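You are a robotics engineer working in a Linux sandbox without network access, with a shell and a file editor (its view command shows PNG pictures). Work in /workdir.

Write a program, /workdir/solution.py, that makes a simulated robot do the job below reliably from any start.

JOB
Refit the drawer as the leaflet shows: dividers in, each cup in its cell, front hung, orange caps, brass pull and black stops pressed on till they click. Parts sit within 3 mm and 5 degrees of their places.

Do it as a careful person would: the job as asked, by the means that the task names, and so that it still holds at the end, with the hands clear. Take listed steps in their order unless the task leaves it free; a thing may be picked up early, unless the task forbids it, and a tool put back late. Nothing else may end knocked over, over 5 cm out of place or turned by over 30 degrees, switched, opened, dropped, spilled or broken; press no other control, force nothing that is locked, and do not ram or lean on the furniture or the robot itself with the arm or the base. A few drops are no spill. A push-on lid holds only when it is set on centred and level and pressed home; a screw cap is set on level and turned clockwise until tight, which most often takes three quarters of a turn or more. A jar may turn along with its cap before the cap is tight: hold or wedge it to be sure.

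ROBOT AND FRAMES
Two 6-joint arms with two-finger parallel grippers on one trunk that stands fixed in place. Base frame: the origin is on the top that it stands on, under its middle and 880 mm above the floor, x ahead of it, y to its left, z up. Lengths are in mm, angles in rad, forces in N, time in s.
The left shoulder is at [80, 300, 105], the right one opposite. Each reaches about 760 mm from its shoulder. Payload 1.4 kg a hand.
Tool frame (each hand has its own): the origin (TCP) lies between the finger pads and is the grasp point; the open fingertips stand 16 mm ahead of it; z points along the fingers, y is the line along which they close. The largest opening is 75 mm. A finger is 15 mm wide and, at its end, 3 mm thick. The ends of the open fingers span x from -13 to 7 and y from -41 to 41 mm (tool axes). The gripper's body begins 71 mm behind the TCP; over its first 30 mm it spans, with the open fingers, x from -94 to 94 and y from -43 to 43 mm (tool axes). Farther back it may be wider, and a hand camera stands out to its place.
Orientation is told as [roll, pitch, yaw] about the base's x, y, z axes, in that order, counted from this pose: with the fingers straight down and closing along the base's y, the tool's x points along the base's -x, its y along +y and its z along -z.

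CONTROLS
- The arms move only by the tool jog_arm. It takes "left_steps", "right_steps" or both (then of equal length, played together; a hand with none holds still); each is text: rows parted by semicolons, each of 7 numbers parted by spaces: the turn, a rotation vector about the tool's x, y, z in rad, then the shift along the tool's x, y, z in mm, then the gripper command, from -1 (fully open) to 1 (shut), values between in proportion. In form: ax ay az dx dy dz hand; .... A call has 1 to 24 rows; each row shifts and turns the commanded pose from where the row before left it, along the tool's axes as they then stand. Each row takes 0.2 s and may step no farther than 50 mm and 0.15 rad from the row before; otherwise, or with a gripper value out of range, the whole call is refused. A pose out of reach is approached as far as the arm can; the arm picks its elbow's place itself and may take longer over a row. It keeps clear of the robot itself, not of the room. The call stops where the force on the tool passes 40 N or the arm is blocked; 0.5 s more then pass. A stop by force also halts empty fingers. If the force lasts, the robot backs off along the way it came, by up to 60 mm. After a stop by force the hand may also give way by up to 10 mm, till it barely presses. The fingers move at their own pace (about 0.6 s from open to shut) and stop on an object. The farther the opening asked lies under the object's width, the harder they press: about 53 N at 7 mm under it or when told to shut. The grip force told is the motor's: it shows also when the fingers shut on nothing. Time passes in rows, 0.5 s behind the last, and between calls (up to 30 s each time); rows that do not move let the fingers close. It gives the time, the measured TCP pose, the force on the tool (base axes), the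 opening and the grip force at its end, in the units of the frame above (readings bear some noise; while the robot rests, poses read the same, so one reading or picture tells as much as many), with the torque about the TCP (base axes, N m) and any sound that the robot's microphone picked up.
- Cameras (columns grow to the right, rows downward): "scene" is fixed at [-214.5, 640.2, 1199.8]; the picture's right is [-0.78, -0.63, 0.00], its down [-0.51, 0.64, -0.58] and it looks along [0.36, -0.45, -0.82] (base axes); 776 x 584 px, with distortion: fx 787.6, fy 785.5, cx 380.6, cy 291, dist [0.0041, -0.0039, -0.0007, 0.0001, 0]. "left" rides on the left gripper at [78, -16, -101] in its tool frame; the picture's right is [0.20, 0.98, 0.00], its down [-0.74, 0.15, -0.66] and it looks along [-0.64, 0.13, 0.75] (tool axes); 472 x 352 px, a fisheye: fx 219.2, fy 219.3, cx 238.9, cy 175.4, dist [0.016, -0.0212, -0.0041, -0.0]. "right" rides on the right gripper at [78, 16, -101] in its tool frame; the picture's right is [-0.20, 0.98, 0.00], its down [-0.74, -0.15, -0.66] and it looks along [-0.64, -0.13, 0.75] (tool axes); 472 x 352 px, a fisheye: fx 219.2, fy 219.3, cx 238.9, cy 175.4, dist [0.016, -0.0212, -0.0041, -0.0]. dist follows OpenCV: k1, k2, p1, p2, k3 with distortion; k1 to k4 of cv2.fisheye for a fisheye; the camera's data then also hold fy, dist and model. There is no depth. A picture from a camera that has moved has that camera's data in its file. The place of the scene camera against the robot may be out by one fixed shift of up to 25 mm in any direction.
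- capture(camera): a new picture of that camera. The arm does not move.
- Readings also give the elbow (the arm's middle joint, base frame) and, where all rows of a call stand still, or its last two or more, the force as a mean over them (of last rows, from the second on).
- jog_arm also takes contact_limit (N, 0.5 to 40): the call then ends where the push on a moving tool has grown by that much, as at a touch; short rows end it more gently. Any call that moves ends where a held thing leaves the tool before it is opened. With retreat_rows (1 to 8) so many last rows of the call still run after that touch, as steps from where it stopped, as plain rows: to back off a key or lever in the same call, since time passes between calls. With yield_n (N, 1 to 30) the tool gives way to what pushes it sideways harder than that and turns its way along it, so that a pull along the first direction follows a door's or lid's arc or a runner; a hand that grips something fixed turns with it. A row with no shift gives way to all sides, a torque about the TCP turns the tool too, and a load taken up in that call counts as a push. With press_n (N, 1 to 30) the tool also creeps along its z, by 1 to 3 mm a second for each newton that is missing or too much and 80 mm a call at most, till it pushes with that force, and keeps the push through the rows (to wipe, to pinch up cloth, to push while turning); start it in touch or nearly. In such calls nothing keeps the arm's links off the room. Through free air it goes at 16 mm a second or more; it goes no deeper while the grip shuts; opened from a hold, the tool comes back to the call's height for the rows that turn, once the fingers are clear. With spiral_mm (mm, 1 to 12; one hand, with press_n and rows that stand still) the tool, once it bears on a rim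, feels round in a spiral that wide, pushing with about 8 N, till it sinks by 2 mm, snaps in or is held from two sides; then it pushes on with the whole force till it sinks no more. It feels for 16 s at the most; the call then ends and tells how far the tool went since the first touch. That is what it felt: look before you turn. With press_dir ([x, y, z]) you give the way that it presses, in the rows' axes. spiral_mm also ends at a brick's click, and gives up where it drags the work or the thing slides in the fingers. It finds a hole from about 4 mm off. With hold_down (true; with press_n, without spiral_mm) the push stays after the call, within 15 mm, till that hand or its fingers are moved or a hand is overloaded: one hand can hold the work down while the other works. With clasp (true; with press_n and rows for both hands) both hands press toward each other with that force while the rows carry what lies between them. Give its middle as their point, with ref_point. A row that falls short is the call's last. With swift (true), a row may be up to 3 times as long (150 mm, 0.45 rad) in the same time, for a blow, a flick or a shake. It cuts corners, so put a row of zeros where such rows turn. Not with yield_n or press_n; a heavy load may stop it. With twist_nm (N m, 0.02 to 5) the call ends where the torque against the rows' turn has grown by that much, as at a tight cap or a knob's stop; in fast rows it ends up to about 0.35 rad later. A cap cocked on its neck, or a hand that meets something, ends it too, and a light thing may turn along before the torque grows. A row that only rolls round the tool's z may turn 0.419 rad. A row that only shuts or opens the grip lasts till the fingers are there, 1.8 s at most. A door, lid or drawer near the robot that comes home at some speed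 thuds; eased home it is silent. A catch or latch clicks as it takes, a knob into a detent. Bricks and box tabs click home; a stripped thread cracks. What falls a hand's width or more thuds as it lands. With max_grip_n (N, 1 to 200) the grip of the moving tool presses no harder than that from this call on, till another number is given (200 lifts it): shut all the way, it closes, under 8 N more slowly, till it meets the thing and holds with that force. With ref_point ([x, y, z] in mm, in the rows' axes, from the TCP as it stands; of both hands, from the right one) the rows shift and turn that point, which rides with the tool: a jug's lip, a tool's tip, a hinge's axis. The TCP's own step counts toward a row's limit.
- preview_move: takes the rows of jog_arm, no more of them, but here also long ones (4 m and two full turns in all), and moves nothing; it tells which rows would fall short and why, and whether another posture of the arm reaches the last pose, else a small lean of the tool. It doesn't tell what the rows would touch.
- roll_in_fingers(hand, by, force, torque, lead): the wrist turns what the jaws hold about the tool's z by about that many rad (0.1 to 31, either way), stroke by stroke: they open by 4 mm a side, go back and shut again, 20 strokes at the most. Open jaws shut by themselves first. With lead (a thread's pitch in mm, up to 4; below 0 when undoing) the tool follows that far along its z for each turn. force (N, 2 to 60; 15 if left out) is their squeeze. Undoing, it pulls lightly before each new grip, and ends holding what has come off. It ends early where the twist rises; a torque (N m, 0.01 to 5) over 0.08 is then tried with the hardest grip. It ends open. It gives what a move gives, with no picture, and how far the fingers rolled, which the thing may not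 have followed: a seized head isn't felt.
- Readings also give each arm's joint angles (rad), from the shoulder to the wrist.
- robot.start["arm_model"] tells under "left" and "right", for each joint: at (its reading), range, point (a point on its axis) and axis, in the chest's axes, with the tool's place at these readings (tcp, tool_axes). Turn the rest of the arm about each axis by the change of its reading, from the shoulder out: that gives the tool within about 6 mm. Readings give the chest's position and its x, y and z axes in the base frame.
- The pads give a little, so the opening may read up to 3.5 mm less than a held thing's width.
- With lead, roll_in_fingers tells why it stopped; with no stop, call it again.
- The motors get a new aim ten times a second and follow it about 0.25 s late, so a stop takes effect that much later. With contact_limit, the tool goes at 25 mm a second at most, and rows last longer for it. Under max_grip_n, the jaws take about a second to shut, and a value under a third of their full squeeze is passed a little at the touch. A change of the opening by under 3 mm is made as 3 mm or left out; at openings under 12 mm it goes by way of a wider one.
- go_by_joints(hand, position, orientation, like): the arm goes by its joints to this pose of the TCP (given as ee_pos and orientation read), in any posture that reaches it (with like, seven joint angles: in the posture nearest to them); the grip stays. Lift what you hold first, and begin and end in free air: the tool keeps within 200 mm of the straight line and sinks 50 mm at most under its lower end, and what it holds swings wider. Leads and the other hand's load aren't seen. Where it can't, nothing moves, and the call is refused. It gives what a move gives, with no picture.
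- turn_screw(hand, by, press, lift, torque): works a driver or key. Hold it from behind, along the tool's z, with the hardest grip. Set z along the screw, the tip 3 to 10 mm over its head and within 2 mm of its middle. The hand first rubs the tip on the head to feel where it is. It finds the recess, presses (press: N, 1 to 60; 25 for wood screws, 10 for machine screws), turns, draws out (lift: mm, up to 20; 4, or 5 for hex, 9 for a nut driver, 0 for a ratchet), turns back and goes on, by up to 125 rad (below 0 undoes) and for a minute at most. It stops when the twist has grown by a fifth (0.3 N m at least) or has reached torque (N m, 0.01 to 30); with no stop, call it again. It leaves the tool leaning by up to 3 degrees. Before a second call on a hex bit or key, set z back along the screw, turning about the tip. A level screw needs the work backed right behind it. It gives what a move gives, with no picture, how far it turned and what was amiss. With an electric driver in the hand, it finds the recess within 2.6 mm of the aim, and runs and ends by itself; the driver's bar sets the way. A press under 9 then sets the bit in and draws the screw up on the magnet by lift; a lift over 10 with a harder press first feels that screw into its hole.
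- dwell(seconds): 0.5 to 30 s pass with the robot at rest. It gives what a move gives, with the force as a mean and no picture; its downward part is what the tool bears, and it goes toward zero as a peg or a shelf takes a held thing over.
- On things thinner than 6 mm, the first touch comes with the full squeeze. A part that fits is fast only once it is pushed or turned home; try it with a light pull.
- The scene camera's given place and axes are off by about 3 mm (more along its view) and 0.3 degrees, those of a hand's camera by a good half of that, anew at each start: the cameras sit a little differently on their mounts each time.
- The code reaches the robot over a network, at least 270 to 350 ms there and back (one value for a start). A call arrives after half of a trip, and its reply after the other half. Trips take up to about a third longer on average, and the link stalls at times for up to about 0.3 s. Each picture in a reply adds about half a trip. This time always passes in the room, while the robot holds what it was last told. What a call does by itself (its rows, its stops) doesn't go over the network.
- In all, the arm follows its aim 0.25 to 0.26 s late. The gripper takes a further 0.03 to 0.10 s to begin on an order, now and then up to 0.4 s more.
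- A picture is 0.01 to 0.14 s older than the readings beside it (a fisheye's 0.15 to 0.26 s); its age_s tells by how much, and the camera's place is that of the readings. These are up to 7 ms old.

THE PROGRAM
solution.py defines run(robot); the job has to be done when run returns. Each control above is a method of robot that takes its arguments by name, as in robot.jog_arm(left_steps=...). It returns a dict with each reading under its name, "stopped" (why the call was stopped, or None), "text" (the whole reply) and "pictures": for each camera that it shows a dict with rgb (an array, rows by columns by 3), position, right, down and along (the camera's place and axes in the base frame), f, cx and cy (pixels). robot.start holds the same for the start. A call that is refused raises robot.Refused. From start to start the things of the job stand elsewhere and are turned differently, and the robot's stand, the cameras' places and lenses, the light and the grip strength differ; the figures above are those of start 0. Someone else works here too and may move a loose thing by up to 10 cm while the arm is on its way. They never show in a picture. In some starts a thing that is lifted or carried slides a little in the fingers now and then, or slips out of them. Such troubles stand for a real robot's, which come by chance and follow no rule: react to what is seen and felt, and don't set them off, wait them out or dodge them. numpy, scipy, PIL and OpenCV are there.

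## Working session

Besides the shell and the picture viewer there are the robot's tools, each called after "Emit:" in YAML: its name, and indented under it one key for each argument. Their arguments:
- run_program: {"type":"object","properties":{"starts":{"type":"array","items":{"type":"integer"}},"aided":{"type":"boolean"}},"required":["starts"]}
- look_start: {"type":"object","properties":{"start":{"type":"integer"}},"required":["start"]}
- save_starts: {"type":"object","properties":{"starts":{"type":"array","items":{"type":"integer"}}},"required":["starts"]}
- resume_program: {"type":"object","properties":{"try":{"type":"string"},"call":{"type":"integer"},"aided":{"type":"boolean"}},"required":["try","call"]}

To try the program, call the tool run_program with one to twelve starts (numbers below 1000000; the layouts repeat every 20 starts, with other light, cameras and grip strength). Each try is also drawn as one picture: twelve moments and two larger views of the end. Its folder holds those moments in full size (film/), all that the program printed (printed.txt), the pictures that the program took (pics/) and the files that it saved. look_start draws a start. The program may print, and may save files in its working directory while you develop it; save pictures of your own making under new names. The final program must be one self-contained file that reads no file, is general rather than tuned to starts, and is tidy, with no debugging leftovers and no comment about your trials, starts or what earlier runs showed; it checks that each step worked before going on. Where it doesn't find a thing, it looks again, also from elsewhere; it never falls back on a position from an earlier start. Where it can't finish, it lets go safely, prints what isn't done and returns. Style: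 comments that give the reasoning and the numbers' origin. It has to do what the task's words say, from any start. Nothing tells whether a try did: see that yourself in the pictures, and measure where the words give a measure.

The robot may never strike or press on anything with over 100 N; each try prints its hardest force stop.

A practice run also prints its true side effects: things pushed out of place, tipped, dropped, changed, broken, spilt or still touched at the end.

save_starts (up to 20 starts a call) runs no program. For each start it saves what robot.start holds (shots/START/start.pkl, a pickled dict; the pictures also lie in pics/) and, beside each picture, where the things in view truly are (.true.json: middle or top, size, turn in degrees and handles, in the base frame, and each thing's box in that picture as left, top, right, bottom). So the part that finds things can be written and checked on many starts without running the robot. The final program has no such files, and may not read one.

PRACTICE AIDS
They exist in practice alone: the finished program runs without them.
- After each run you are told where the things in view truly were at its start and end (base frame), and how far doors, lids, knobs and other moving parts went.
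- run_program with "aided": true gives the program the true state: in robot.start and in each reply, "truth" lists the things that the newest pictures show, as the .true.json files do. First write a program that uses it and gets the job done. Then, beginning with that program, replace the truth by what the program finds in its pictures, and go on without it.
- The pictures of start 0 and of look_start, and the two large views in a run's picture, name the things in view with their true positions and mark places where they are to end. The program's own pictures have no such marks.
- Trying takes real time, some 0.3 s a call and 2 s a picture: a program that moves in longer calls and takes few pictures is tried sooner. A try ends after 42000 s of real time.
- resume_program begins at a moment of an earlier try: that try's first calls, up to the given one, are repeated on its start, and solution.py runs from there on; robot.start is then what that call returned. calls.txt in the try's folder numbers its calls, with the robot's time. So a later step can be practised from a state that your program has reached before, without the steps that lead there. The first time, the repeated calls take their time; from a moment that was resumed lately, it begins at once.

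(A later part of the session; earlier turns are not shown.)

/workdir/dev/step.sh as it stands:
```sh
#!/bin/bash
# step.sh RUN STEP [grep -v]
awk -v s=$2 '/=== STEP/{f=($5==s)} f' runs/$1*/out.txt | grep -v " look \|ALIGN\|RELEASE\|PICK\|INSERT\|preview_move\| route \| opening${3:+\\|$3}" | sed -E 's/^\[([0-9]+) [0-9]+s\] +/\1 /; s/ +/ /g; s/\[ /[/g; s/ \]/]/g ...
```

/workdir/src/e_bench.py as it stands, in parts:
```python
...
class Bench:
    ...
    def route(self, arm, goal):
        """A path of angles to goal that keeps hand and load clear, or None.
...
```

Emit:
run_program:
  starts: [134,135,136,137,138,139,140,141,142,143,144,145]
  aided: true

```text
start 134: the program ran to its end; ended at 2086 s after 1533 calls; force stops 0; side effects: none; picture: runs/040_start134/film.png
truly, at the start (base frame, mm): long divider middle [330.0, 408.0, 34.0], turned 0.0 degrees; long divider middle [330.0, 371.0, 34.0], turned 0.0 degrees; short divider middle [285.0, 334.0, 34.0], turned 0.0 degrees; short divider middle [285.0, 297.0, 34.0], turned 0.0 degrees; short divider middle [285.0, 260.0, 34.0], turned 0.0 degrees; short divider middle [285.0, 223.0, 34.0], turned 0.0 degrees; sage drawer front panel middle [340.0, -393.0, 62.0], turned 0.0 degrees; red insert cup middle [315.0, -309.0, 42.0], turned -90.0 degrees; blue insert cup middle [315.0, -227.0, 42.0], turned -90.0 degrees; yellow insert cup middle [407.0, -244.0, 42.0], turned -90.0 degrees; white insert cup middle [407.0, -326.0, 42.0], turned -90.0 degrees; brass edge pull middle [183.0, -292.0, 30.0], turned -90.0 degrees; locking cap middle [250.0, -213.0, 24.0], turned -90.0 degrees; rubber stop middle [250.0, -306.0, 23.0], turned -90.0 degrees; locking cap middle [250.0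, -259.0, 24.0], turned -90.0 degrees; rubber stop middle [193.0, -213.0, 23.0], turned -90.0 degrees
truly, at the end (base frame, mm): long divider middle [263.0, 0.0, 48.0], turned -90.0 degrees; long divider middle [331.0, 0.0, 48.0], turned -90.0 degrees; short divider middle [296.0, 90.0, 48.0], turned 0.0 degrees; short divider middle [296.0, 30.0, 48.0], turned 0.0 degrees; short divider middle [297.0, -90.0, 48.0], turned 0.0 degrees; short divider middle [296.0, -30.0, 48.0], turned 0.0 degrees; sage drawer front panel middle [193.0, -1.0, 74.0], turned -90.0 degrees; red insert cup middle [297.0, 60.0, 56.0], turned -91.0 degrees; blue insert cup middle [366.0, 0.0, 56.0], turned -90.0 degrees; yellow insert cup middle [296.0, -60.0, 56.0], turned -90.0 degrees; white insert cup middle [228.0, -1.0, 56.0], turned -90.0 degrees; brass edge pull middle [168.0, -1.0, 112.0], turned -90.0 degrees; locking cap middle [210.0, -126.0, 97.0], turned 0.0 degrees; rubber stop middle [404.0, 120.0, 93.0], turned 0.0 degrees; locking cap middle [210.0, 126.0, 97.0], turned 30.0 degrees; rubber stop middle [404.0, -120.0, 93.0], turned 1.0 degrees
The drawer is refitted.

start 135: the program ran to its end; ended at 2058 s after 1705 calls; force stops 1, the hardest at 40 N; side effects: none; picture: runs/040_start135/film.png
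truly, at the start (base frame, mm): long divider middle [330.0, 408.0, 34.0], turned 0.0 degrees; long divider middle [330.0, 371.0, 34.0], turned 0.0 degrees; short divider middle [285.0, 334.0, 34.0], turned 0.0 degrees; short divider middle [285.0, 297.0, 34.0], turned 0.0 degrees; short divider middle [285.0, 260.0, 34.0], turned 0.0 degrees; short divider middle [285.0, 223.0, 34.0], turned 0.0 degrees; sage drawer front panel middle [340.0, -393.0, 62.0], turned 0.0 degrees; red insert cup middle [315.0, -309.0, 42.0], turned -90.0 degrees; blue insert cup middle [328.0, -224.0, 42.0], turned 12.0 degrees; yellow insert cup middle [407.0, -244.0, 42.0], turned -90.0 degrees; white insert cup middle [407.0, -326.0, 42.0], turned -90.0 degrees; brass edge pull middle [183.0, -292.0, 30.0], turned -90.0 degrees; locking cap middle [250.0, -213.0, 24.0], turned -90.0 degrees; rubber stop middle [250.0, -306.0, 23.0], turned -90.0 degrees; locking cap middle [250.0, -259.0, 24.0], turned -90.0 degrees; drawer work board middle [385.0, 0.0, 31.0], turned -90.0 degrees
truly, at the end (base frame, mm): long divider middle [263.0, 0.0, 48.0], turned -90.0 degrees; long divider middle [331.0, 0.0, 48.0], turned -90.0 degrees; short divider middle [297.0, 90.0, 48.0], turned 0.0 degrees; short divider middle [296.0, 30.0, 48.0], turned 0.0 degrees; short divider middle [296.0, -30.0, 48.0], turned 0.0 degrees; short divider middle [296.0, -90.0, 48.0], turned 0.0 degrees; sage drawer front panel middle [194.0, -1.0, 74.0], turned -90.0 degrees; red insert cup middle [295.0, 60.0, 56.0], turned -90.0 degrees; blue insert cup middle [364.0, 0.0, 56.0], turned -90.0 degrees; yellow insert cup middle [296.0, -60.0, 56.0], turned -90.0 degrees; white insert cup middle [228.0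, 1.0, 56.0], turned -90.0 degrees; brass edge pull middle [169.0, -1.0, 112.0], turned -90.0 degrees; locking cap middle [210.0, -126.0, 97.0], turned -1.0 degrees; rubber stop middle [404.0, -120.0, 93.0], turned -30.0 degrees; locking cap middle [210.0, 126.0, 97.0], turned 61.0 degrees; rubber stop middle [404.0, 120.0, 93.0], turned -30.0 degrees
Setback: the left arm stopped: stopped in row 4 (left hand): the force on the tool passed its limit at 40 N (the readings are from after the stop); the commanded pose is now the measured one.
The drawer is refitted.

start 136: the program ran to its end; ended at 2013 s after 1584 calls; force stops 0; side effects: none; picture: runs/040_start136/film.png
truly, at the start (base frame, mm): long divider middle [330.0, 408.0, 34.0], turned 0.0 degrees; long divider middle [330.0, 371.0, 34.0], turned 0.0 degrees; short divider middle [285.0, 334.0, 34.0], turned 0.0 degrees; short divider middle [285.0, 297.0, 34.0], turned 0.0 degrees; short divider middle [285.0, 260.0, 34.0], turned 0.0 degrees; short divider middle [285.0, 223.0, 34.0], turned 0.0 degrees; sage drawer front panel middle [340.0, -393.0, 62.0], turned 0.0 degrees; red insert cup middle [315.0, -309.0, 42.0], turned -90.0 degrees; blue insert cup middle [315.0, -227.0, 42.0], turned -90.0 degrees; yellow insert cup middle [407.0, -244.0, 42.0], turned -90.0 degrees; white insert cup middle [407.0, -326.0, 42.0], turned -90.0 degrees; brass edge pull middle [183.0, -292.0, 30.0], turned -90.0 degrees; locking cap middle [250.0, -213.0, 24.0], turned -90.0 degrees; rubber stop middle [250.0, -306.0, 23.0], turned -90.0 degrees; locking cap middle [250.0, -259.0, 24.0], turned -90.0 degrees; rubber stop middle [193.0, -213.0, 23.0], turned -90.0 degrees
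truly, at the end (base frame, mm): long divider middle [263.0, 0.0, 48.0], turned -90.0 degrees; long divider middle [331.0, 0.0, 48.0], turned -90.0 degrees; short divider middle [297.0, 30.0, 48.0], turned 0.0 degrees; short divider middle [297.0, -30.0, 48.0], turned 0.0 degrees; short divider middle [297.0, -90.0, 48.0], turned 0.0 degrees; short divider middle [296.0, 90.0, 48.0], turned 0.0 degrees; sage drawer front panel middle [193.0, 0.0, 74.0], turned -90.0 degrees; red insert cup middle [297.0, 61.0, 56.0], turned -90.0 degrees; blue insert cup middle [365.0, -1.0, 56.0], turned -90.0 degrees; yellow insert cup middle [297.0, -61.0, 56.0], turned -90.0 degrees; white insert cup middle [228.0, 0.0, 56.0], turned -90.0 degrees; brass edge pull middle [168.0, 0.0, 112.0], turned -90.0 degrees; locking cap middle [210.0, -126.0, 97.0], turned -1.0 degrees; rubber stop middle [404.0, 120.0, 93.0], turned -61.0 degrees; locking cap middle [210.0, 126.0, 97.0], turned 0.0 degrees; rubber stop middle [404.0, -120.0, 93.0], turned 1.0 degrees
The drawer is refitted.

start 137: the program ran to its end; ended at 2442 s after 1859 calls; force stops 0; side effects: none; picture: runs/040_start137/film.png
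truly, at the start (base frame, mm): long divider middle [330.0, 408.0, 34.0], turned 0.0 degrees; long divider middle [330.0, 371.0, 34.0], turned 0.0 degrees; short divider middle [285.0, 334.0, 34.0], turned 0.0 degrees; short divider middle [285.0, 297.0, 34.0], turned 0.0 degrees; short divider middle [285.0, 260.0, 34.0], turned 0.0 degrees; short divider middle [285.0, 223.0, 34.0], turned 0.0 degrees; sage drawer front panel middle [340.0, -393.0, 62.0], turned 0.0 degrees; red insert cup middle [315.0, -309.0, 42.0], turned -90.0 degrees; blue insert cup middle [315.0, -227.0, 42.0], turned -90.0 degrees; yellow insert cup middle [407.0, -244.0, 42.0], turned -90.0 degrees; white insert cup middle [407.0, -326.0, 42.0], turned -90.0 degrees; brass edge pull middle [183.0, -292.0, 30.0], turned -90.0 degrees; locking cap middle [250.0, -213.0, 24.0], turned -90.0 degrees; rubber stop middle [250.0, -306.0, 23.0], turned -90.0 degrees; locking cap middle [250.0, -259.0, 24.0], turned -90.0 degrees; rubber stop middle [193.0, -213.0, 23.0], turned -90.0 degrees
truly, at the end (base frame, mm): long divider middle [263.0, 0.0, 48.0], turned -90.0 degrees; long divider middle [331.0, 0.0, 48.0], turned -90.0 degrees; short divider middle [296.0, 30.0, 48.0], turned 0.0 degrees; short divider middle [296.0, -30.0, 48.0], turned 0.0 degrees; short divider middle [296.0, -90.0, 48.0], turned 0.0 degrees; short divider middle [296.0, 90.0, 48.0], turned 0.0 degrees; sage drawer front panel middle [193.0, 0.0, 74.0], turned -90.0 degrees; red insert cup middle [296.0, 59.0, 56.0], turned -90.0 degrees; blue insert cup middle [364.0, 0.0, 56.0], turned -90.0 degrees; yellow insert cup middle [296.0, -60.0, 56.0], turned -89.0 degrees; white insert cup middle [229.0, 0.0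, 56.0], turned -90.0 degrees; brass edge pull middle [168.0, 0.0, 112.0], turned -90.0 degrees; locking cap middle [210.0, 126.0, 97.0], turned 90.0 degrees; rubber stop middle [404.0, -120.0, 93.0], turned -29.0 degrees; locking cap middle [210.0, -126.0, 97.0], turned -59.0 degrees; rubber stop middle [404.0, 120.0, 93.0], turned 1.0 degrees
Setback: the long divider does not go in.
Setback: the yellow cup is not where it was.
The drawer is refitted.

start 138: the program ran to its end; ended at 1983 s after 1596 calls; force stops 0; side effects: none; picture: runs/040_start138/film.png
truly, at the start (base frame, mm): long divider middle [330.0, 408.0, 34.0], turned 0.0 degrees; long divider middle [330.0, 371.0, 34.0], turned 0.0 degrees; short divider middle [285.0, 334.0, 34.0], turned 0.0 degrees; short divider middle [285.0, 297.0, 34.0], turned 0.0 degrees; short divider middle [285.0, 260.0, 34.0], turned 0.0 degrees; short divider middle [285.0, 223.0, 34.0], turned 0.0 degrees; sage drawer front panel middle [340.0, -393.0, 62.0], turned 0.0 degrees; red insert cup middle [315.0, -309.0, 42.0], turned -90.0 degrees; blue insert cup middle [315.0, -227.0, 42.0], turned -90.0 degrees; yellow insert cup middle [407.0, -244.0, 42.0], turned -90.0 degrees; white insert cup middle [407.0, -326.0, 42.0], turned -90.0 degrees; brass edge pull middle [183.0, -292.0, 30.0], turned -90.0 degrees; locking cap middle [250.0, -213.0, 24.0], turned -90.0 degrees; rubber stop middle [255.0, -324.0, 23.0], turned 93.0 degrees; locking cap middle [250.0, -259.0, 24.0], turned -90.0 degrees; rubber stop middle [193.0, -213.0, 23.0], turned -90.0 degrees
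truly, at the end (base frame, mm): long divider middle [263.0, 0.0, 48.0], turned -90.0 degrees; long divider middle [331.0, 0.0, 48.0], turned -90.0 degrees; short divider middle [296.0, 30.0, 48.0], turned 0.0 degrees; short divider middle [296.0, 90.0, 48.0], turned 0.0 degrees; short divider middle [297.0, -90.0, 48.0], turned 0.0 degrees; short divider middle [297.0, -30.0, 48.0], turned 0.0 degrees; sage drawer front panel middle [194.0, -1.0, 74.0], turned -90.0 degrees; red insert cup middle [298.0, 59.0, 56.0], turned -90.0 degrees; blue insert cup middle [367.0, -1.0, 56.0], turned -90.0 degrees; yellow insert cup middle [297.0, -61.0, 56.0], turned -90.0 degrees; white insert cup middle [229.0, -1.0, 56.0], turned -90.0 degrees; brass edge pull middle [169.0, -1.0, 112.0], turned -90.0 degrees; locking cap middle [210.0, 126.0, 97.0], turned 58.0 degrees; rubber stop middle [404.0, 120.0, 93.0], turned 123.0 degrees; locking cap middle [210.0, -126.0, 97.0], turned -60.0 degrees; rubber stop middle [404.0, -120.0, 93.0], turned 60.0 degrees
The drawer is refitted.

start 139: the program ran to its end; ended at 2000 s after 1478 calls; force stops 0; side effects: none; picture: runs/040_start139/film.png
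truly, at the start (base frame, mm): long divider middle [330.0, 408.0, 34.0], turned 0.0 degrees; long divider middle [330.0, 371.0, 34.0], turned 0.0 degrees; short divider middle [285.0, 334.0, 34.0], turned 0.0 degrees; short divider middle [285.0, 297.0, 34.0], turned 0.0 degrees; short divider middle [285.0, 260.0, 34.0], turned 0.0 degrees; short divider middle [285.0, 223.0, 34.0], turned 0.0 degrees; sage drawer front panel middle [340.0, -393.0, 62.0], turned 0.0 degrees; red insert cup middle [315.0, -309.0, 42.0], turned -90.0 degrees; blue insert cup middle [316.0, -213.0, 42.0], turned -128.0 degrees; yellow insert cup middle [407.0, -244.0, 42.0], turned -90.0 degrees; white insert cup middle [407.0, -326.0, 42.0], turned -90.0 degrees; brass edge pull middle [183.0, -292.0, 30.0], turned -90.0 degrees; locking cap middle [250.0, -213.0, 24.0], turned -90.0 degrees; rubber stop middle [233.0, -321.0, 23.0], turned -107.0 degrees; locking cap middle [250.0, -259.0, 24.0], turned -90.0 degrees; rubber stop middle [193.0, -213.0, 23.0], turned -90.0 degrees
truly, at the end (base frame, mm): long divider middle [263.0, 0.0, 48.0], turned -90.0 degrees; long divider middle [331.0, 0.0, 48.0], turned -90.0 degrees; short divider middle [296.0, 30.0, 48.0], turned 0.0 degrees; short divider middle [296.0, -30.0, 48.0], turned 0.0 degrees; short divider middle [297.0, -90.0, 48.0], turned 0.0 degrees; short divider middle [296.0, 90.0, 48.0], turned 0.0 degrees; sage drawer front panel middle [193.0, -1.0, 74.0], turned -90.0 degrees; red insert cup middle [298.0, 61.0, 56.0], turned -90.0 degrees; blue insert cup middle [366.0, 0.0, 56.0], turned -90.0 degrees; yellow insert cup middle [298.0, -60.0, 56.0], turned -90.0 degrees; white insert cup middle [228.0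, 0.0, 56.0], turned -90.0 degrees; brass edge pull middle [169.0, -1.0, 112.0], turned -91.0 degrees; locking cap middle [210.0, -126.0, 97.0], turned 0.0 degrees; rubber stop middle [404.0, 120.0, 93.0], turned 12.0 degrees; locking cap middle [210.0, 126.0, 97.0], turned 60.0 degrees; rubber stop middle [404.0, -120.0, 93.0], turned -120.0 degrees
The drawer is refitted.

start 140: the program ran to its end; ended at 2027 s after 1621 calls; force stops 0; side effects: none; picture: runs/040_start140/film.png
truly, at the start (base frame, mm): long divider middle [330.0, 408.0, 34.0], turned 0.0 degrees; long divider middle [330.0, 371.0, 34.0], turned 0.0 degrees; short divider middle [285.0, 334.0, 34.0], turned 0.0 degrees; short divider middle [285.0, 297.0, 34.0], turned 0.0 degrees; short divider middle [285.0, 260.0, 34.0], turned 0.0 degrees; short divider middle [285.0, 223.0, 34.0], turned 0.0 degrees; sage drawer front panel middle [340.0, -393.0, 62.0], turned 0.0 degrees; red insert cup middle [315.0, -309.0, 42.0], turned -90.0 degrees; blue insert cup middle [315.0, -227.0, 42.0], turned -90.0 degrees; yellow insert cup middle [407.0, -244.0, 42.0], turned -90.0 degrees; white insert cup middle [407.0, -326.0, 42.0], turned -90.0 degrees; brass edge pull middle [183.0, -292.0, 30.0], turned -90.0 degrees; locking cap middle [250.0, -213.0, 24.0], turned -90.0 degrees; rubber stop middle [250.0, -306.0, 23.0], turned -90.0 degrees; locking cap middle [250.0, -259.0, 24.0], turned -90.0 degrees; rubber stop middle [193.0, -213.0, 23.0], turned -90.0 degrees
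truly, at the end (base frame, mm): long divider middle [263.0, 0.0, 48.0], turned -90.0 degrees; long divider middle [331.0, 0.0, 48.0], turned -90.0 degrees; short divider middle [297.0, 90.0, 48.0], turned 0.0 degrees; short divider middle [296.0, 30.0, 48.0], turned 0.0 degrees; short divider middle [297.0, -90.0, 48.0], turned 0.0 degrees; short divider middle [297.0, -30.0, 48.0], turned 0.0 degrees; sage drawer front panel middle [193.0, -1.0, 74.0], turned -90.0 degrees; red insert cup middle [297.0, 59.0, 56.0], turned -89.0 degrees; blue insert cup middle [366.0, 1.0, 56.0], turned -90.0 degrees; yellow insert cup middle [297.0, -59.0, 56.0], turned -90.0 degrees; white insert cup middle [229.0, 0.0, 56.0], turned -90.0 degrees; brass edge pull middle [168.0, -1.0, 112.0], turned -90.0 degrees; locking cap middle [210.0, -126.0, 97.0], turned 0.0 degrees; rubber stop middle [404.0, 120.0, 93.0], turned -30.0 degrees; locking cap middle [210.0, 126.0, 97.0], turned 60.0 degrees; rubber stop middle [404.0, -120.0, 93.0], turned 0.0 degrees
Setback: the blue cup is not where it was.
The drawer is refitted.

start 141: the program ran to its end; ended at 2091 s after 1628 calls; force stops 1, the hardest at 43 N; side effects: none; picture: runs/040_start141/film.png
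truly, at the start (base frame, mm): long divider middle [330.0, 408.0, 34.0], turned 0.0 degrees; long divider middle [330.0, 371.0, 34.0], turned 0.0 degrees; short divider middle [285.0, 334.0, 34.0], turned 0.0 degrees; short divider middle [285.0, 297.0, 34.0], turned 0.0 degrees; short divider middle [285.0, 260.0, 34.0], turned 0.0 degrees; short divider middle [285.0, 223.0, 34.0], turned 0.0 degrees; sage drawer front panel middle [340.0, -393.0, 62.0], turned 0.0 degrees; red insert cup middle [315.0, -309.0, 42.0], turned -90.0 degrees; blue insert cup middle [315.0, -227.0, 42.0], turned -90.0 degrees; yellow insert cup middle [407.0, -244.0, 42.0], turned -90.0 degrees; white insert cup middle [407.0, -326.0, 42.0], turned -90.0 degrees; brass edge pull middle [183.0, -292.0, 30.0], turned -90.0 degrees; locking cap middle [250.0, -213.0, 24.0], turned -90.0 degrees; rubber stop middle [250.0, -306.0, 23.0], turned -90.0 degrees; locking cap middle [234.0, -272.0, 24.0], turned -141.0 degrees; drawer work board middle [385.0, 0.0, 31.0], turned -90.0 degrees
truly, at the end (base frame, mm): long divider middle [263.0, 0.0, 48.0], turned -90.0 degrees; long divider middle [331.0, 0.0, 48.0], turned -90.0 degrees; short divider middle [297.0, 30.0, 48.0], turned 0.0 degrees; short divider middle [297.0, -30.0, 48.0], turned 0.0 degrees; short divider middle [297.0, -90.0, 48.0], turned 0.0 degrees; short divider middle [296.0, 90.0, 48.0], turned 0.0 degrees; sage drawer front panel middle [193.0, 0.0, 74.0], turned -90.0 degrees; red insert cup middle [296.0, 60.0, 56.0], turned -90.0 degrees; blue insert cup middle [365.0, -1.0, 56.0], turned -90.0 degrees; yellow insert cup middle [297.0, -60.0, 56.0], turned -90.0 degrees; white insert cup middle [229.0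, 1.0, 56.0], turned -90.0 degrees; brass edge pull middle [169.0, 0.0, 112.0], turned -91.0 degrees; locking cap middle [210.0, 126.0, 97.0], turned 118.0 degrees; rubber stop middle [404.0, 120.0, 93.0], turned 60.0 degrees; locking cap middle [210.0, -126.0, 97.0], turned -111.0 degrees; rubber stop middle [404.0, -120.0, 93.0], turned -30.0 degrees
Setback: the left arm stopped: stopped in row 3 (left hand): the force on the tool passed its limit at 43 N (the readings are from after the stop); the commanded pose is now the measured one.
The drawer is refitted.

start 142: the program ran to its end; ended at 2209 s after 1705 calls; force stops 0; side effects: none; picture: runs/040_start142/film.png
truly, at the start (base frame, mm): long divider middle [330.0, 408.0, 34.0], turned 0.0 degrees; long divider middle [330.0, 371.0, 34.0], turned 0.0 degrees; short divider middle [285.0, 334.0, 34.0], turned 0.0 degrees; short divider middle [285.0, 297.0, 34.0], turned 0.0 degrees; short divider middle [285.0, 260.0, 34.0], turned 0.0 degrees; short divider middle [285.0, 223.0, 34.0], turned 0.0 degrees; sage drawer front panel middle [340.0, -393.0, 62.0], turned 0.0 degrees; red insert cup middle [315.0, -309.0, 42.0], turned -90.0 degrees; blue insert cup middle [315.0, -227.0, 42.0], turned -90.0 degrees; yellow insert cup middle [407.0, -244.0, 42.0], turned -90.0 degrees; white insert cup middle [407.0, -326.0, 42.0], turned -90.0 degrees; brass edge pull middle [183.0, -292.0, 30.0], turned -90.0 degrees; locking cap middle [250.0, -213.0, 24.0], turned -90.0 degrees; rubber stop middle [250.0, -306.0, 23.0], turned -90.0 degrees; locking cap middle [250.0, -259.0, 24.0], turned -90.0 degrees; rubber stop middle [212.0, -209.0, 23.0], turned 176.0 degrees
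truly, at the end (base frame, mm): long divider middle [263.0, -1.0, 48.0], turned -90.0 degrees; long divider middle [331.0, -1.0, 48.0], turned -90.0 degrees; short divider middle [296.0, 90.0, 48.0], turned 0.0 degrees; short divider middle [296.0, 30.0, 48.0], turned 0.0 degrees; short divider middle [297.0, -91.0, 48.0], turned 0.0 degrees; short divider middle [297.0, -31.0, 48.0], turned 0.0 degrees; sage drawer front panel middle [193.0, -1.0, 74.0], turned -90.0 degrees; red insert cup middle [297.0, 60.0, 56.0], turned -90.0 degrees; blue insert cup middle [365.0, 0.0, 56.0], turned -89.0 degrees; yellow insert cup middle [297.0, -60.0, 56.0], turned -89.0 degrees; white insert cup middle [229.0, 1.0, 56.0], turned -90.0 degrees; brass edge pull middle [169.0, -1.0, 112.0], turned -90.0 degrees; locking cap middle [210.0, -127.0, 97.0], turned -31.0 degrees; rubber stop middle [404.0, -120.0, 93.0], turned -59.0 degrees; locking cap middle [210.0, 125.0, 97.0], turned 60.0 degrees; rubber stop middle [404.0, 120.0, 93.0], turned -68.0 degrees
Setback: the long divider does not go in.
The drawer is refitted.

start 143: the program ran to its end; ended at 1995 s after 1687 calls; force stops 0; side effects: none; picture: runs/040_start143/film.png
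truly, at the start (base frame, mm): long divider middle [330.0, 408.0, 34.0], turned 0.0 degrees; long divider middle [330.0, 371.0, 34.0], turned 0.0 degrees; short divider middle [285.0, 334.0, 34.0], turned 0.0 degrees; short divider middle [285.0, 297.0, 34.0], turned 0.0 degrees; short divider middle [285.0, 260.0, 34.0], turned 0.0 degrees; short divider middle [285.0, 223.0, 34.0], turned 0.0 degrees; sage drawer front panel middle [340.0, -393.0, 62.0], turned 0.0 degrees; red insert cup middle [315.0, -309.0, 42.0], turned -90.0 degrees; blue insert cup middle [315.0, -227.0, 42.0], turned -90.0 degrees; yellow insert cup middle [407.0, -244.0, 42.0], turned -90.0 degrees; white insert cup middle [407.0, -326.0, 42.0], turned -90.0 degrees; brass edge pull middle [183.0, -292.0, 30.0], turned -90.0 degrees; locking cap middle [250.0, -213.0, 24.0], turned -90.0 degrees; rubber stop middle [257.0, -299.0, 23.0], turned -136.0 degrees; locking cap middle [250.0, -259.0, 24.0], turned -90.0 degrees; rubber stop middle [193.0, -213.0, 23.0], turned -90.0 degrees
truly, at the end (base frame, mm): long divider middle [263.0, 0.0, 48.0], turned -90.0 degrees; long divider middle [331.0, 0.0, 48.0], turned -90.0 degrees; short divider middle [297.0, 90.0, 48.0], turned 0.0 degrees; short divider middle [298.0, 30.0, 48.0], turned 0.0 degrees; short divider middle [297.0, -90.0, 48.0], turned 0.0 degrees; short divider middle [297.0, -30.0, 48.0], turned 0.0 degrees; sage drawer front panel middle [194.0, 1.0, 74.0], turned -90.0 degrees; red insert cup middle [297.0, 59.0, 56.0], turned -90.0 degrees; blue insert cup middle [366.0, 1.0, 56.0], turned -90.0 degrees; yellow insert cup middle [296.0, -60.0, 56.0], turned -89.0 degrees; white insert cup middle [229.0, 0.0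, 56.0], turned -89.0 degrees; brass edge pull middle [169.0, 1.0, 112.0], turned -90.0 degrees; locking cap middle [210.0, -126.0, 97.0], turned 0.0 degrees; rubber stop middle [404.0, 120.0, 93.0], turned -107.0 degrees; locking cap middle [210.0, 126.0, 97.0], turned 29.0 degrees; rubber stop middle [404.0, -120.0, 93.0], turned 29.0 degrees
The drawer is refitted.

start 144: the program ran to its end; ended at 2090 s after 1009 calls; force stops 0; side effects: none; picture: runs/040_start144/film.png
truly, at the start (base frame, mm): long divider middle [330.0, 408.0, 34.0], turned 0.0 degrees; long divider middle [330.0, 371.0, 34.0], turned 0.0 degrees; short divider middle [285.0, 334.0, 34.0], turned 0.0 degrees; short divider middle [285.0, 297.0, 34.0], turned 0.0 degrees; short divider middle [285.0, 260.0, 34.0], turned 0.0 degrees; short divider middle [285.0, 223.0, 34.0], turned 0.0 degrees; sage drawer front panel middle [340.0, -393.0, 62.0], turned 0.0 degrees; red insert cup middle [315.0, -309.0, 42.0], turned -90.0 degrees; blue insert cup middle [315.0, -227.0, 42.0], turned -90.0 degrees; yellow insert cup middle [407.0, -244.0, 42.0], turned -90.0 degrees; white insert cup middle [395.0, -315.0, 42.0], turned -99.0 degrees; brass edge pull middle [183.0, -292.0, 30.0], turned -90.0 degrees; locking cap middle [250.0, -213.0, 24.0], turned -90.0 degrees; rubber stop middle [250.0, -306.0, 23.0], turned -90.0 degrees; locking cap middle [250.0, -259.0, 24.0], turned -90.0 degrees; rubber stop middle [193.0, -213.0, 23.0], turned -90.0 degrees
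truly, at the end (base frame, mm): long divider middle [263.0, 0.0, 48.0], turned -90.0 degrees; long divider middle [331.0, 0.0, 48.0], turned -90.0 degrees; short divider middle [296.0, 90.0, 48.0], turned 0.0 degrees; short divider middle [297.0, -30.0, 48.0], turned 0.0 degrees; short divider middle [297.0, -90.0, 48.0], turned 0.0 degrees; short divider middle [296.0, 30.0, 48.0], turned 0.0 degrees; sage drawer front panel middle [321.0, -370.0, 39.0], turned -31.0 degrees; red insert cup middle [298.0, 61.0, 56.0], turned -90.0 degrees; blue insert cup middle [365.0, 0.0, 56.0], turned -90.0 degrees; yellow insert cup middle [298.0, -60.0, 56.0], turned -90.0 degrees; white insert cup middle [229.0, 1.0, 56.0], turned -91.0 degrees; brass edge pull middle [185.0, -288.0, 30.0], turned -91.0 degrees; locking cap middle [250.0, -213.0, 24.0], turned -90.0 degrees; rubber stop middle [250.0, -306.0, 23.0], turned -90.0 degrees; locking cap middle [250.0, -259.0, 24.0], turned -90.0 degrees; rubber stop middle [193.0, -213.0, 23.0], turned -90.0 degrees
Setback: the right arm stopped: stopped in row 11 (right hand): the held thing left the tool; the commanded pose is now the measured one.
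Setback: the right arm stopped: stopped in row 24 (right hand): the held thing left the tool; the commanded pose is now the measured one.
Setback: the front cannot be found.
Setback: the front cannot be found.
Setback: the front cannot be found.
Setback: the front cannot be found.
Setback: the front cannot be found.
Setback: the front cannot be found.
Setback: the front cannot be found.
Setback: the front cannot be found.
Setback: the front cannot be found.
Setback: the front cannot be found.
Setback: the front cannot be found.
step 11 <run_path>.Setback: one step failed 12 times

start 145: the program ran to its end; ended at 2698 s after 2604 calls; force stops 0; side effects: none; picture: runs/040_start145/film.png
truly, at the start (base frame, mm): long divider middle [330.0, 408.0, 34.0], turned 0.0 degrees; long divider middle [330.0, 371.0, 34.0], turned 0.0 degrees; short divider middle [285.0, 334.0, 34.0], turned 0.0 degrees; short divider middle [285.0, 297.0, 34.0], turned 0.0 degrees; short divider middle [285.0, 260.0, 34.0], turned 0.0 degrees; short divider middle [285.0, 223.0, 34.0], turned 0.0 degrees; sage drawer front panel middle [340.0, -393.0, 62.0], turned 0.0 degrees; red insert cup middle [315.0, -309.0, 42.0], turned -90.0 degrees; blue insert cup middle [315.0, -227.0, 42.0], turned -90.0 degrees; yellow insert cup middle [407.0, -244.0, 42.0], turned -90.0 degrees; white insert cup middle [407.0, -326.0, 42.0], turned -90.0 degrees; brass edge pull middle [183.0, -292.0, 30.0], turned -90.0 degrees; locking cap middle [248.0, -222.0, 24.0], turned 28.0 degrees; rubber stop middle [250.0, -306.0, 23.0], turned -90.0 degrees; locking cap middle [250.0, -259.0, 24.0], turned -90.0 degrees; rubber stop middle [193.0, -213.0, 23.0], turned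 -90.0 degrees
truly, at the end (base frame, mm): long divider middle [263.0, 0.0, 48.0], turned -90.0 degrees; long divider middle [331.0, 0.0, 48.0], turned -90.0 degrees; short divider middle [297.0, 90.0, 48.0], turned 0.0 degrees; short divider middle [297.0, 30.0, 48.0], turned 0.0 degrees; short divider middle [297.0, -90.0, 48.0], turned 0.0 degrees; short divider middle [297.0, -30.0, 48.0], turned 0.0 degrees; sage drawer front panel middle [194.0, -1.0, 74.0], turned -90.0 degrees; red insert cup middle [297.0, 61.0, 56.0], turned -89.0 degrees; blue insert cup middle [366.0, 1.0, 56.0], turned -90.0 degrees; yellow insert cup middle [296.0, -59.0, 56.0], turned -90.0 degrees; white insert cup middle [228.0, -1.0, 56.0], turned -89.0 degrees; brass edge pull middle [169.0, -1.0, 112.0], turned -90.0 degrees; locking cap middle [210.0, 126.0, 97.0], turned 108.0 degrees; rubber stop middle [404.0, -120.0, 93.0], turned -30.0 degrees; locking cap middle [210.0, -126.0, 97.0], turned -60.0 degrees; rubber stop middle [404.0, 120.0, 93.0], turned 30.0 degrees
Setback: the orange cap is not where it was.
Setback: the right arm stopped: no reach.
Setback: the right arm stopped: no reach.
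Setback: the right arm stopped: no reach.
Setback: the right arm stopped: no reach.
Setback: the left arm finds no clear way.
Setback: the right arm stopped: no reach.
Setback: the right arm stopped: no reach.
The drawer is refitted.
```

```bash
cd /workdir; W=150 bash dev/step.sh 040_start144 11 | grep -v " look " | head -60; cat dev/tr.py; grep -c "route.*NONE" runs/040*/out.txt | tr '\n' ' '
```

```text
527 === STEP 11 real 3388
532 grip right front pick [340.2 -411.5 94.3] [0.1 -8.8 -0.1] w 18 place [307.9 -370.8 94.] [0. -8.6 -102.9] RELAY
537 search front 1 fit 0.5 moved [0.0 0.3 -0.0] at [340.6 -411.1 16.2] [-0.2 -0.1 90.]
541 SET_DOWN
543 <jog_arm> stopped in row 24 (right hand): the held thing left the tool; the commanded pose is now the md one stopped in row 24 (right hand): the h
543 SETBACK the right arm stopped: stopped in row 24 (right hand): the held thing left the tool; the commanded pose is now the md one
547 FIND front
559 DETECT front None
589 DETECT front None
589 SETBACK the front cannot be found
589 FIND front
601 DETECT front None
631 DETECT front None
631 SETBACK the front cannot be found
631 FIND front
643 DETECT front None
673 DETECT front None
673 SETBACK the front cannot be found
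673 FIND front
685 DETECT front None
715 DETECT front None
715 SETBACK the front cannot be found
715 FIND front
727 DETECT front None
757 DETECT front None
757 SETBACK the front cannot be found
757 FIND front
769 DETECT front None
799 DETECT front None
799 SETBACK the front cannot be found
799 FIND front
811 DETECT front None
841 DETECT front None
841 SETBACK the front cannot be found
841 FIND front
853 DETECT front None
883 DETECT front None
883 SETBACK the front cannot be found
883 FIND front
895 DETECT front None
925 DETECT front None
925 SETBACK the front cannot be found
925 FIND front
937 DETECT front None
967 DETECT front None
967 SETBACK the front cannot be found
967 FIND front
979 DETECT front None
1009 DETECT front None
1009 SETBACK the front cannot be found
1009 Traceback (most recent call last):
 File "solution.py", line 2191, in run
# tr.py RUN word from to: truth of a thing over time
import sys,pickle,glob
d=pickle.load(open(glob.glob('runs/%s*'%sys.argv[1])[0]+'/log.pkl','rb')); last=None
for e in d['log']:
    if 'r' in e and e['r'].get('truth') and int(sys.argv[3])<=e['n']<=int(sys.argv[4]):
        for t in e['r']['truth']:
            if sys.argv[2] in t['name']:
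                s={k:v for k,v in t.items() if k not in('box','name')}
                if s!=last: print(e['n'],s)
                last=s
runs/040_start134/out.txt:0 runs/040_start135/out.txt:0 runs/040_start136/out.txt:0 runs/040_start137/out.txt:1 runs/040_start138/out.txt:0 runs/040_start139/out.txt:0 runs/040_start140/out.txt:0 runs/040_start141/out.txt:0 runs/040_start142/out.txt:0 runs/040_start143/out.txt:3 runs/040_start144/out.txt:0 runs/040_start145/out.txt:6 
```

View /workdir/runs/040_start144/film.png

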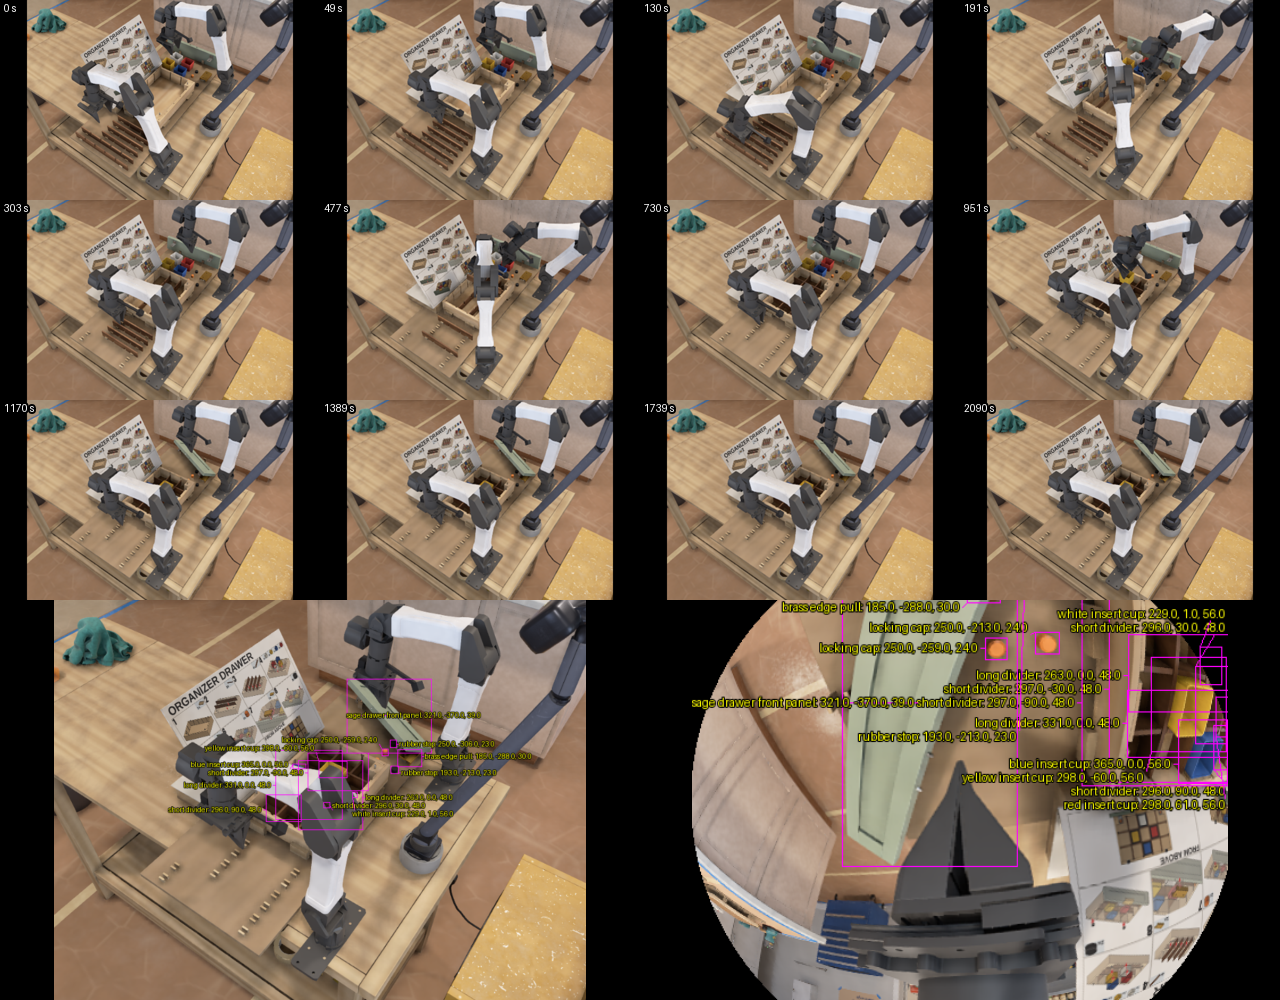

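```bash
cd /workdir && python3 dev/tr.py 040_start144 front 536 560 | cut -c1-260; grep -n "SETBACK\|grip \|DETECT" runs/040_start144/out.txt | sed -n 12,40p | cut -c1-170 | head -22; sed -n '539,545p' runs/040_start144/calls.txt; grep "^\[54[0-3] " runs/040_start144/out.txt | cut -c1-120
```

```text
536 {'centre': [340.0, -393.0, 62.0], 'size': [360.0, 53.0, 92.0], 'yaw': 0.0, 'tilt': 0, 'foot_top_z': [16.0, 108.0]}
540 {'centre': [340.0, -394.0, 62.0], 'size': [360.0, 53.0, 92.0], 'yaw': 0.0, 'tilt': 1, 'foot_top_z': [16.0, 109.0]}
541 {'centre': [338.0, -394.0, 86.0], 'size': [360.0, 53.0, 92.0], 'yaw': 0.0, 'tilt': 1, 'foot_top_z': [38.0, 134.0]}
543 {'centre': [321.0, -370.0, 39.0], 'size': [360.0, 53.0, 92.0], 'yaw': -31.0, 'tilt': 67, 'foot_top_z': [-8.0, 86.0]}
86:[96 213s] grip left long divider pick [329.5 408.4  43.3] [  0.1 -14.8  -0.1] w 6 place [263.   0.  57.] [  0.  -14.9 -90. ] final
125:[138 303s] grip left short divider pick [285.  259.8  43. ] [ -0.  -30.   -0.1] w 6 place [297. -90.  57.] [  0.  -30.4   0. ] final
166:[181 389s] grip left short divider pick [285.1 296.9  42.6] [  0.2 -20.   -0.2] w 6 place [297. -30.  57.] [  0.  -20.1   0. ] final
246:[261 552s] grip left short divider pick [285.  223.1  43.3] [ -0.2 -20.1   0.1] w 6 place [297.  30.  57.] [  0.  -20.1   0. ] final
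285:[301 629s] grip left short divider pick [284.8 334.2  43.2] [ -0.1 -20.    0. ] w 6 place [297.  90.  57.] [  0.  -20.1   0. ] final
322:[338 701s] grip right blue cup pick [ 310.5 -227.    72.1] [  0.  -26.   -0.2] w 52 place [360.4   0.   86. ] [  0.  -25.8   0. ] final
330:[347 721s] SETBACK the right arm stopped: stopped in row 11 (right hand): the held thing left the tool; the commanded pose is now the measured one
342:[364 746s]   DETECT blue cup [ 315.  -226.5   16.3] [ 0.1 -0.3 -0.2]
343:[365 746s] grip right blue cup pick [ 310.3 -226.6   72.3] [  0.1 -26.1  -0.3] w 52 place [360.4   0.   86. ] [  0.  -25.8   0. ] final
382:[405 838s] grip right red cup pick [ 309.3 -309.1   71. ] [  0.  -34.5  -0.3] w 52 place [290.6  60.   85.3] [  0.  -34.4   0. ] final
425:[449 923s] grip right yellow cup pick [ 402.4 -244.2   71.6] [  0.1 -26.1  -0.1] w 52 place [291.9 -60.   86. ] [  0.  -25.8   0. ] final
465:[489 996s] grip right white cup pick [ 389.8 -314.5   72.9] [ -0.2 -25.9  -9.9] w 52 place [223.4   0.   86. ] [  0.  -25.8  -0. ] final
507:[532 1075s] grip right front pick [ 340.2 -411.5   94.3] [ 0.1 -8.8 -0.1] w 18 place [ 307.9 -370.8   94. ] [   0.    -8.6 -102.9] RELAY
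517:[543 1112s] SETBACK the right arm stopped: stopped in row 24 (right hand): the held thing left the tool; the commanded pose is now the measured one
528:[559 1136s]   DETECT front None
549:[589 1191s]   DETECT front None
550:[589 1191s] SETBACK the front cannot be found
560:[601 1233s]   DETECT front None
581:[631 1282s]   DETECT front None
582:[631 1282s] SETBACK the front cannot be found
592:[643 1307s]   DETECT front None
613:[673 1358s]   DETECT front None
539 1098.9 s jog_arm
540 1101.0 s jog_arm
541 1103.9 s jog_arm
542 1106.1 s preview_move
543 1111.8 s jog_arm
544 1114.5 s jog_arm
545 1115.0 s preview_move
[540 1101s]  opening r 0 -> 17.7
[541 1104s] SET_DOWN
[542 1104s]  route r to [ 307.9 -370.6  136.6] [  -0.    -8.5 -102.9] ok
[543 1112s]     <jog_arm> stopped in row 24 (right hand): the held thing left the tool; the commanded pose is now the me
[543 1112s] SETBACK the right arm stopped: stopped in row 24 (right hand): the held thing left the tool; the commanded p
```

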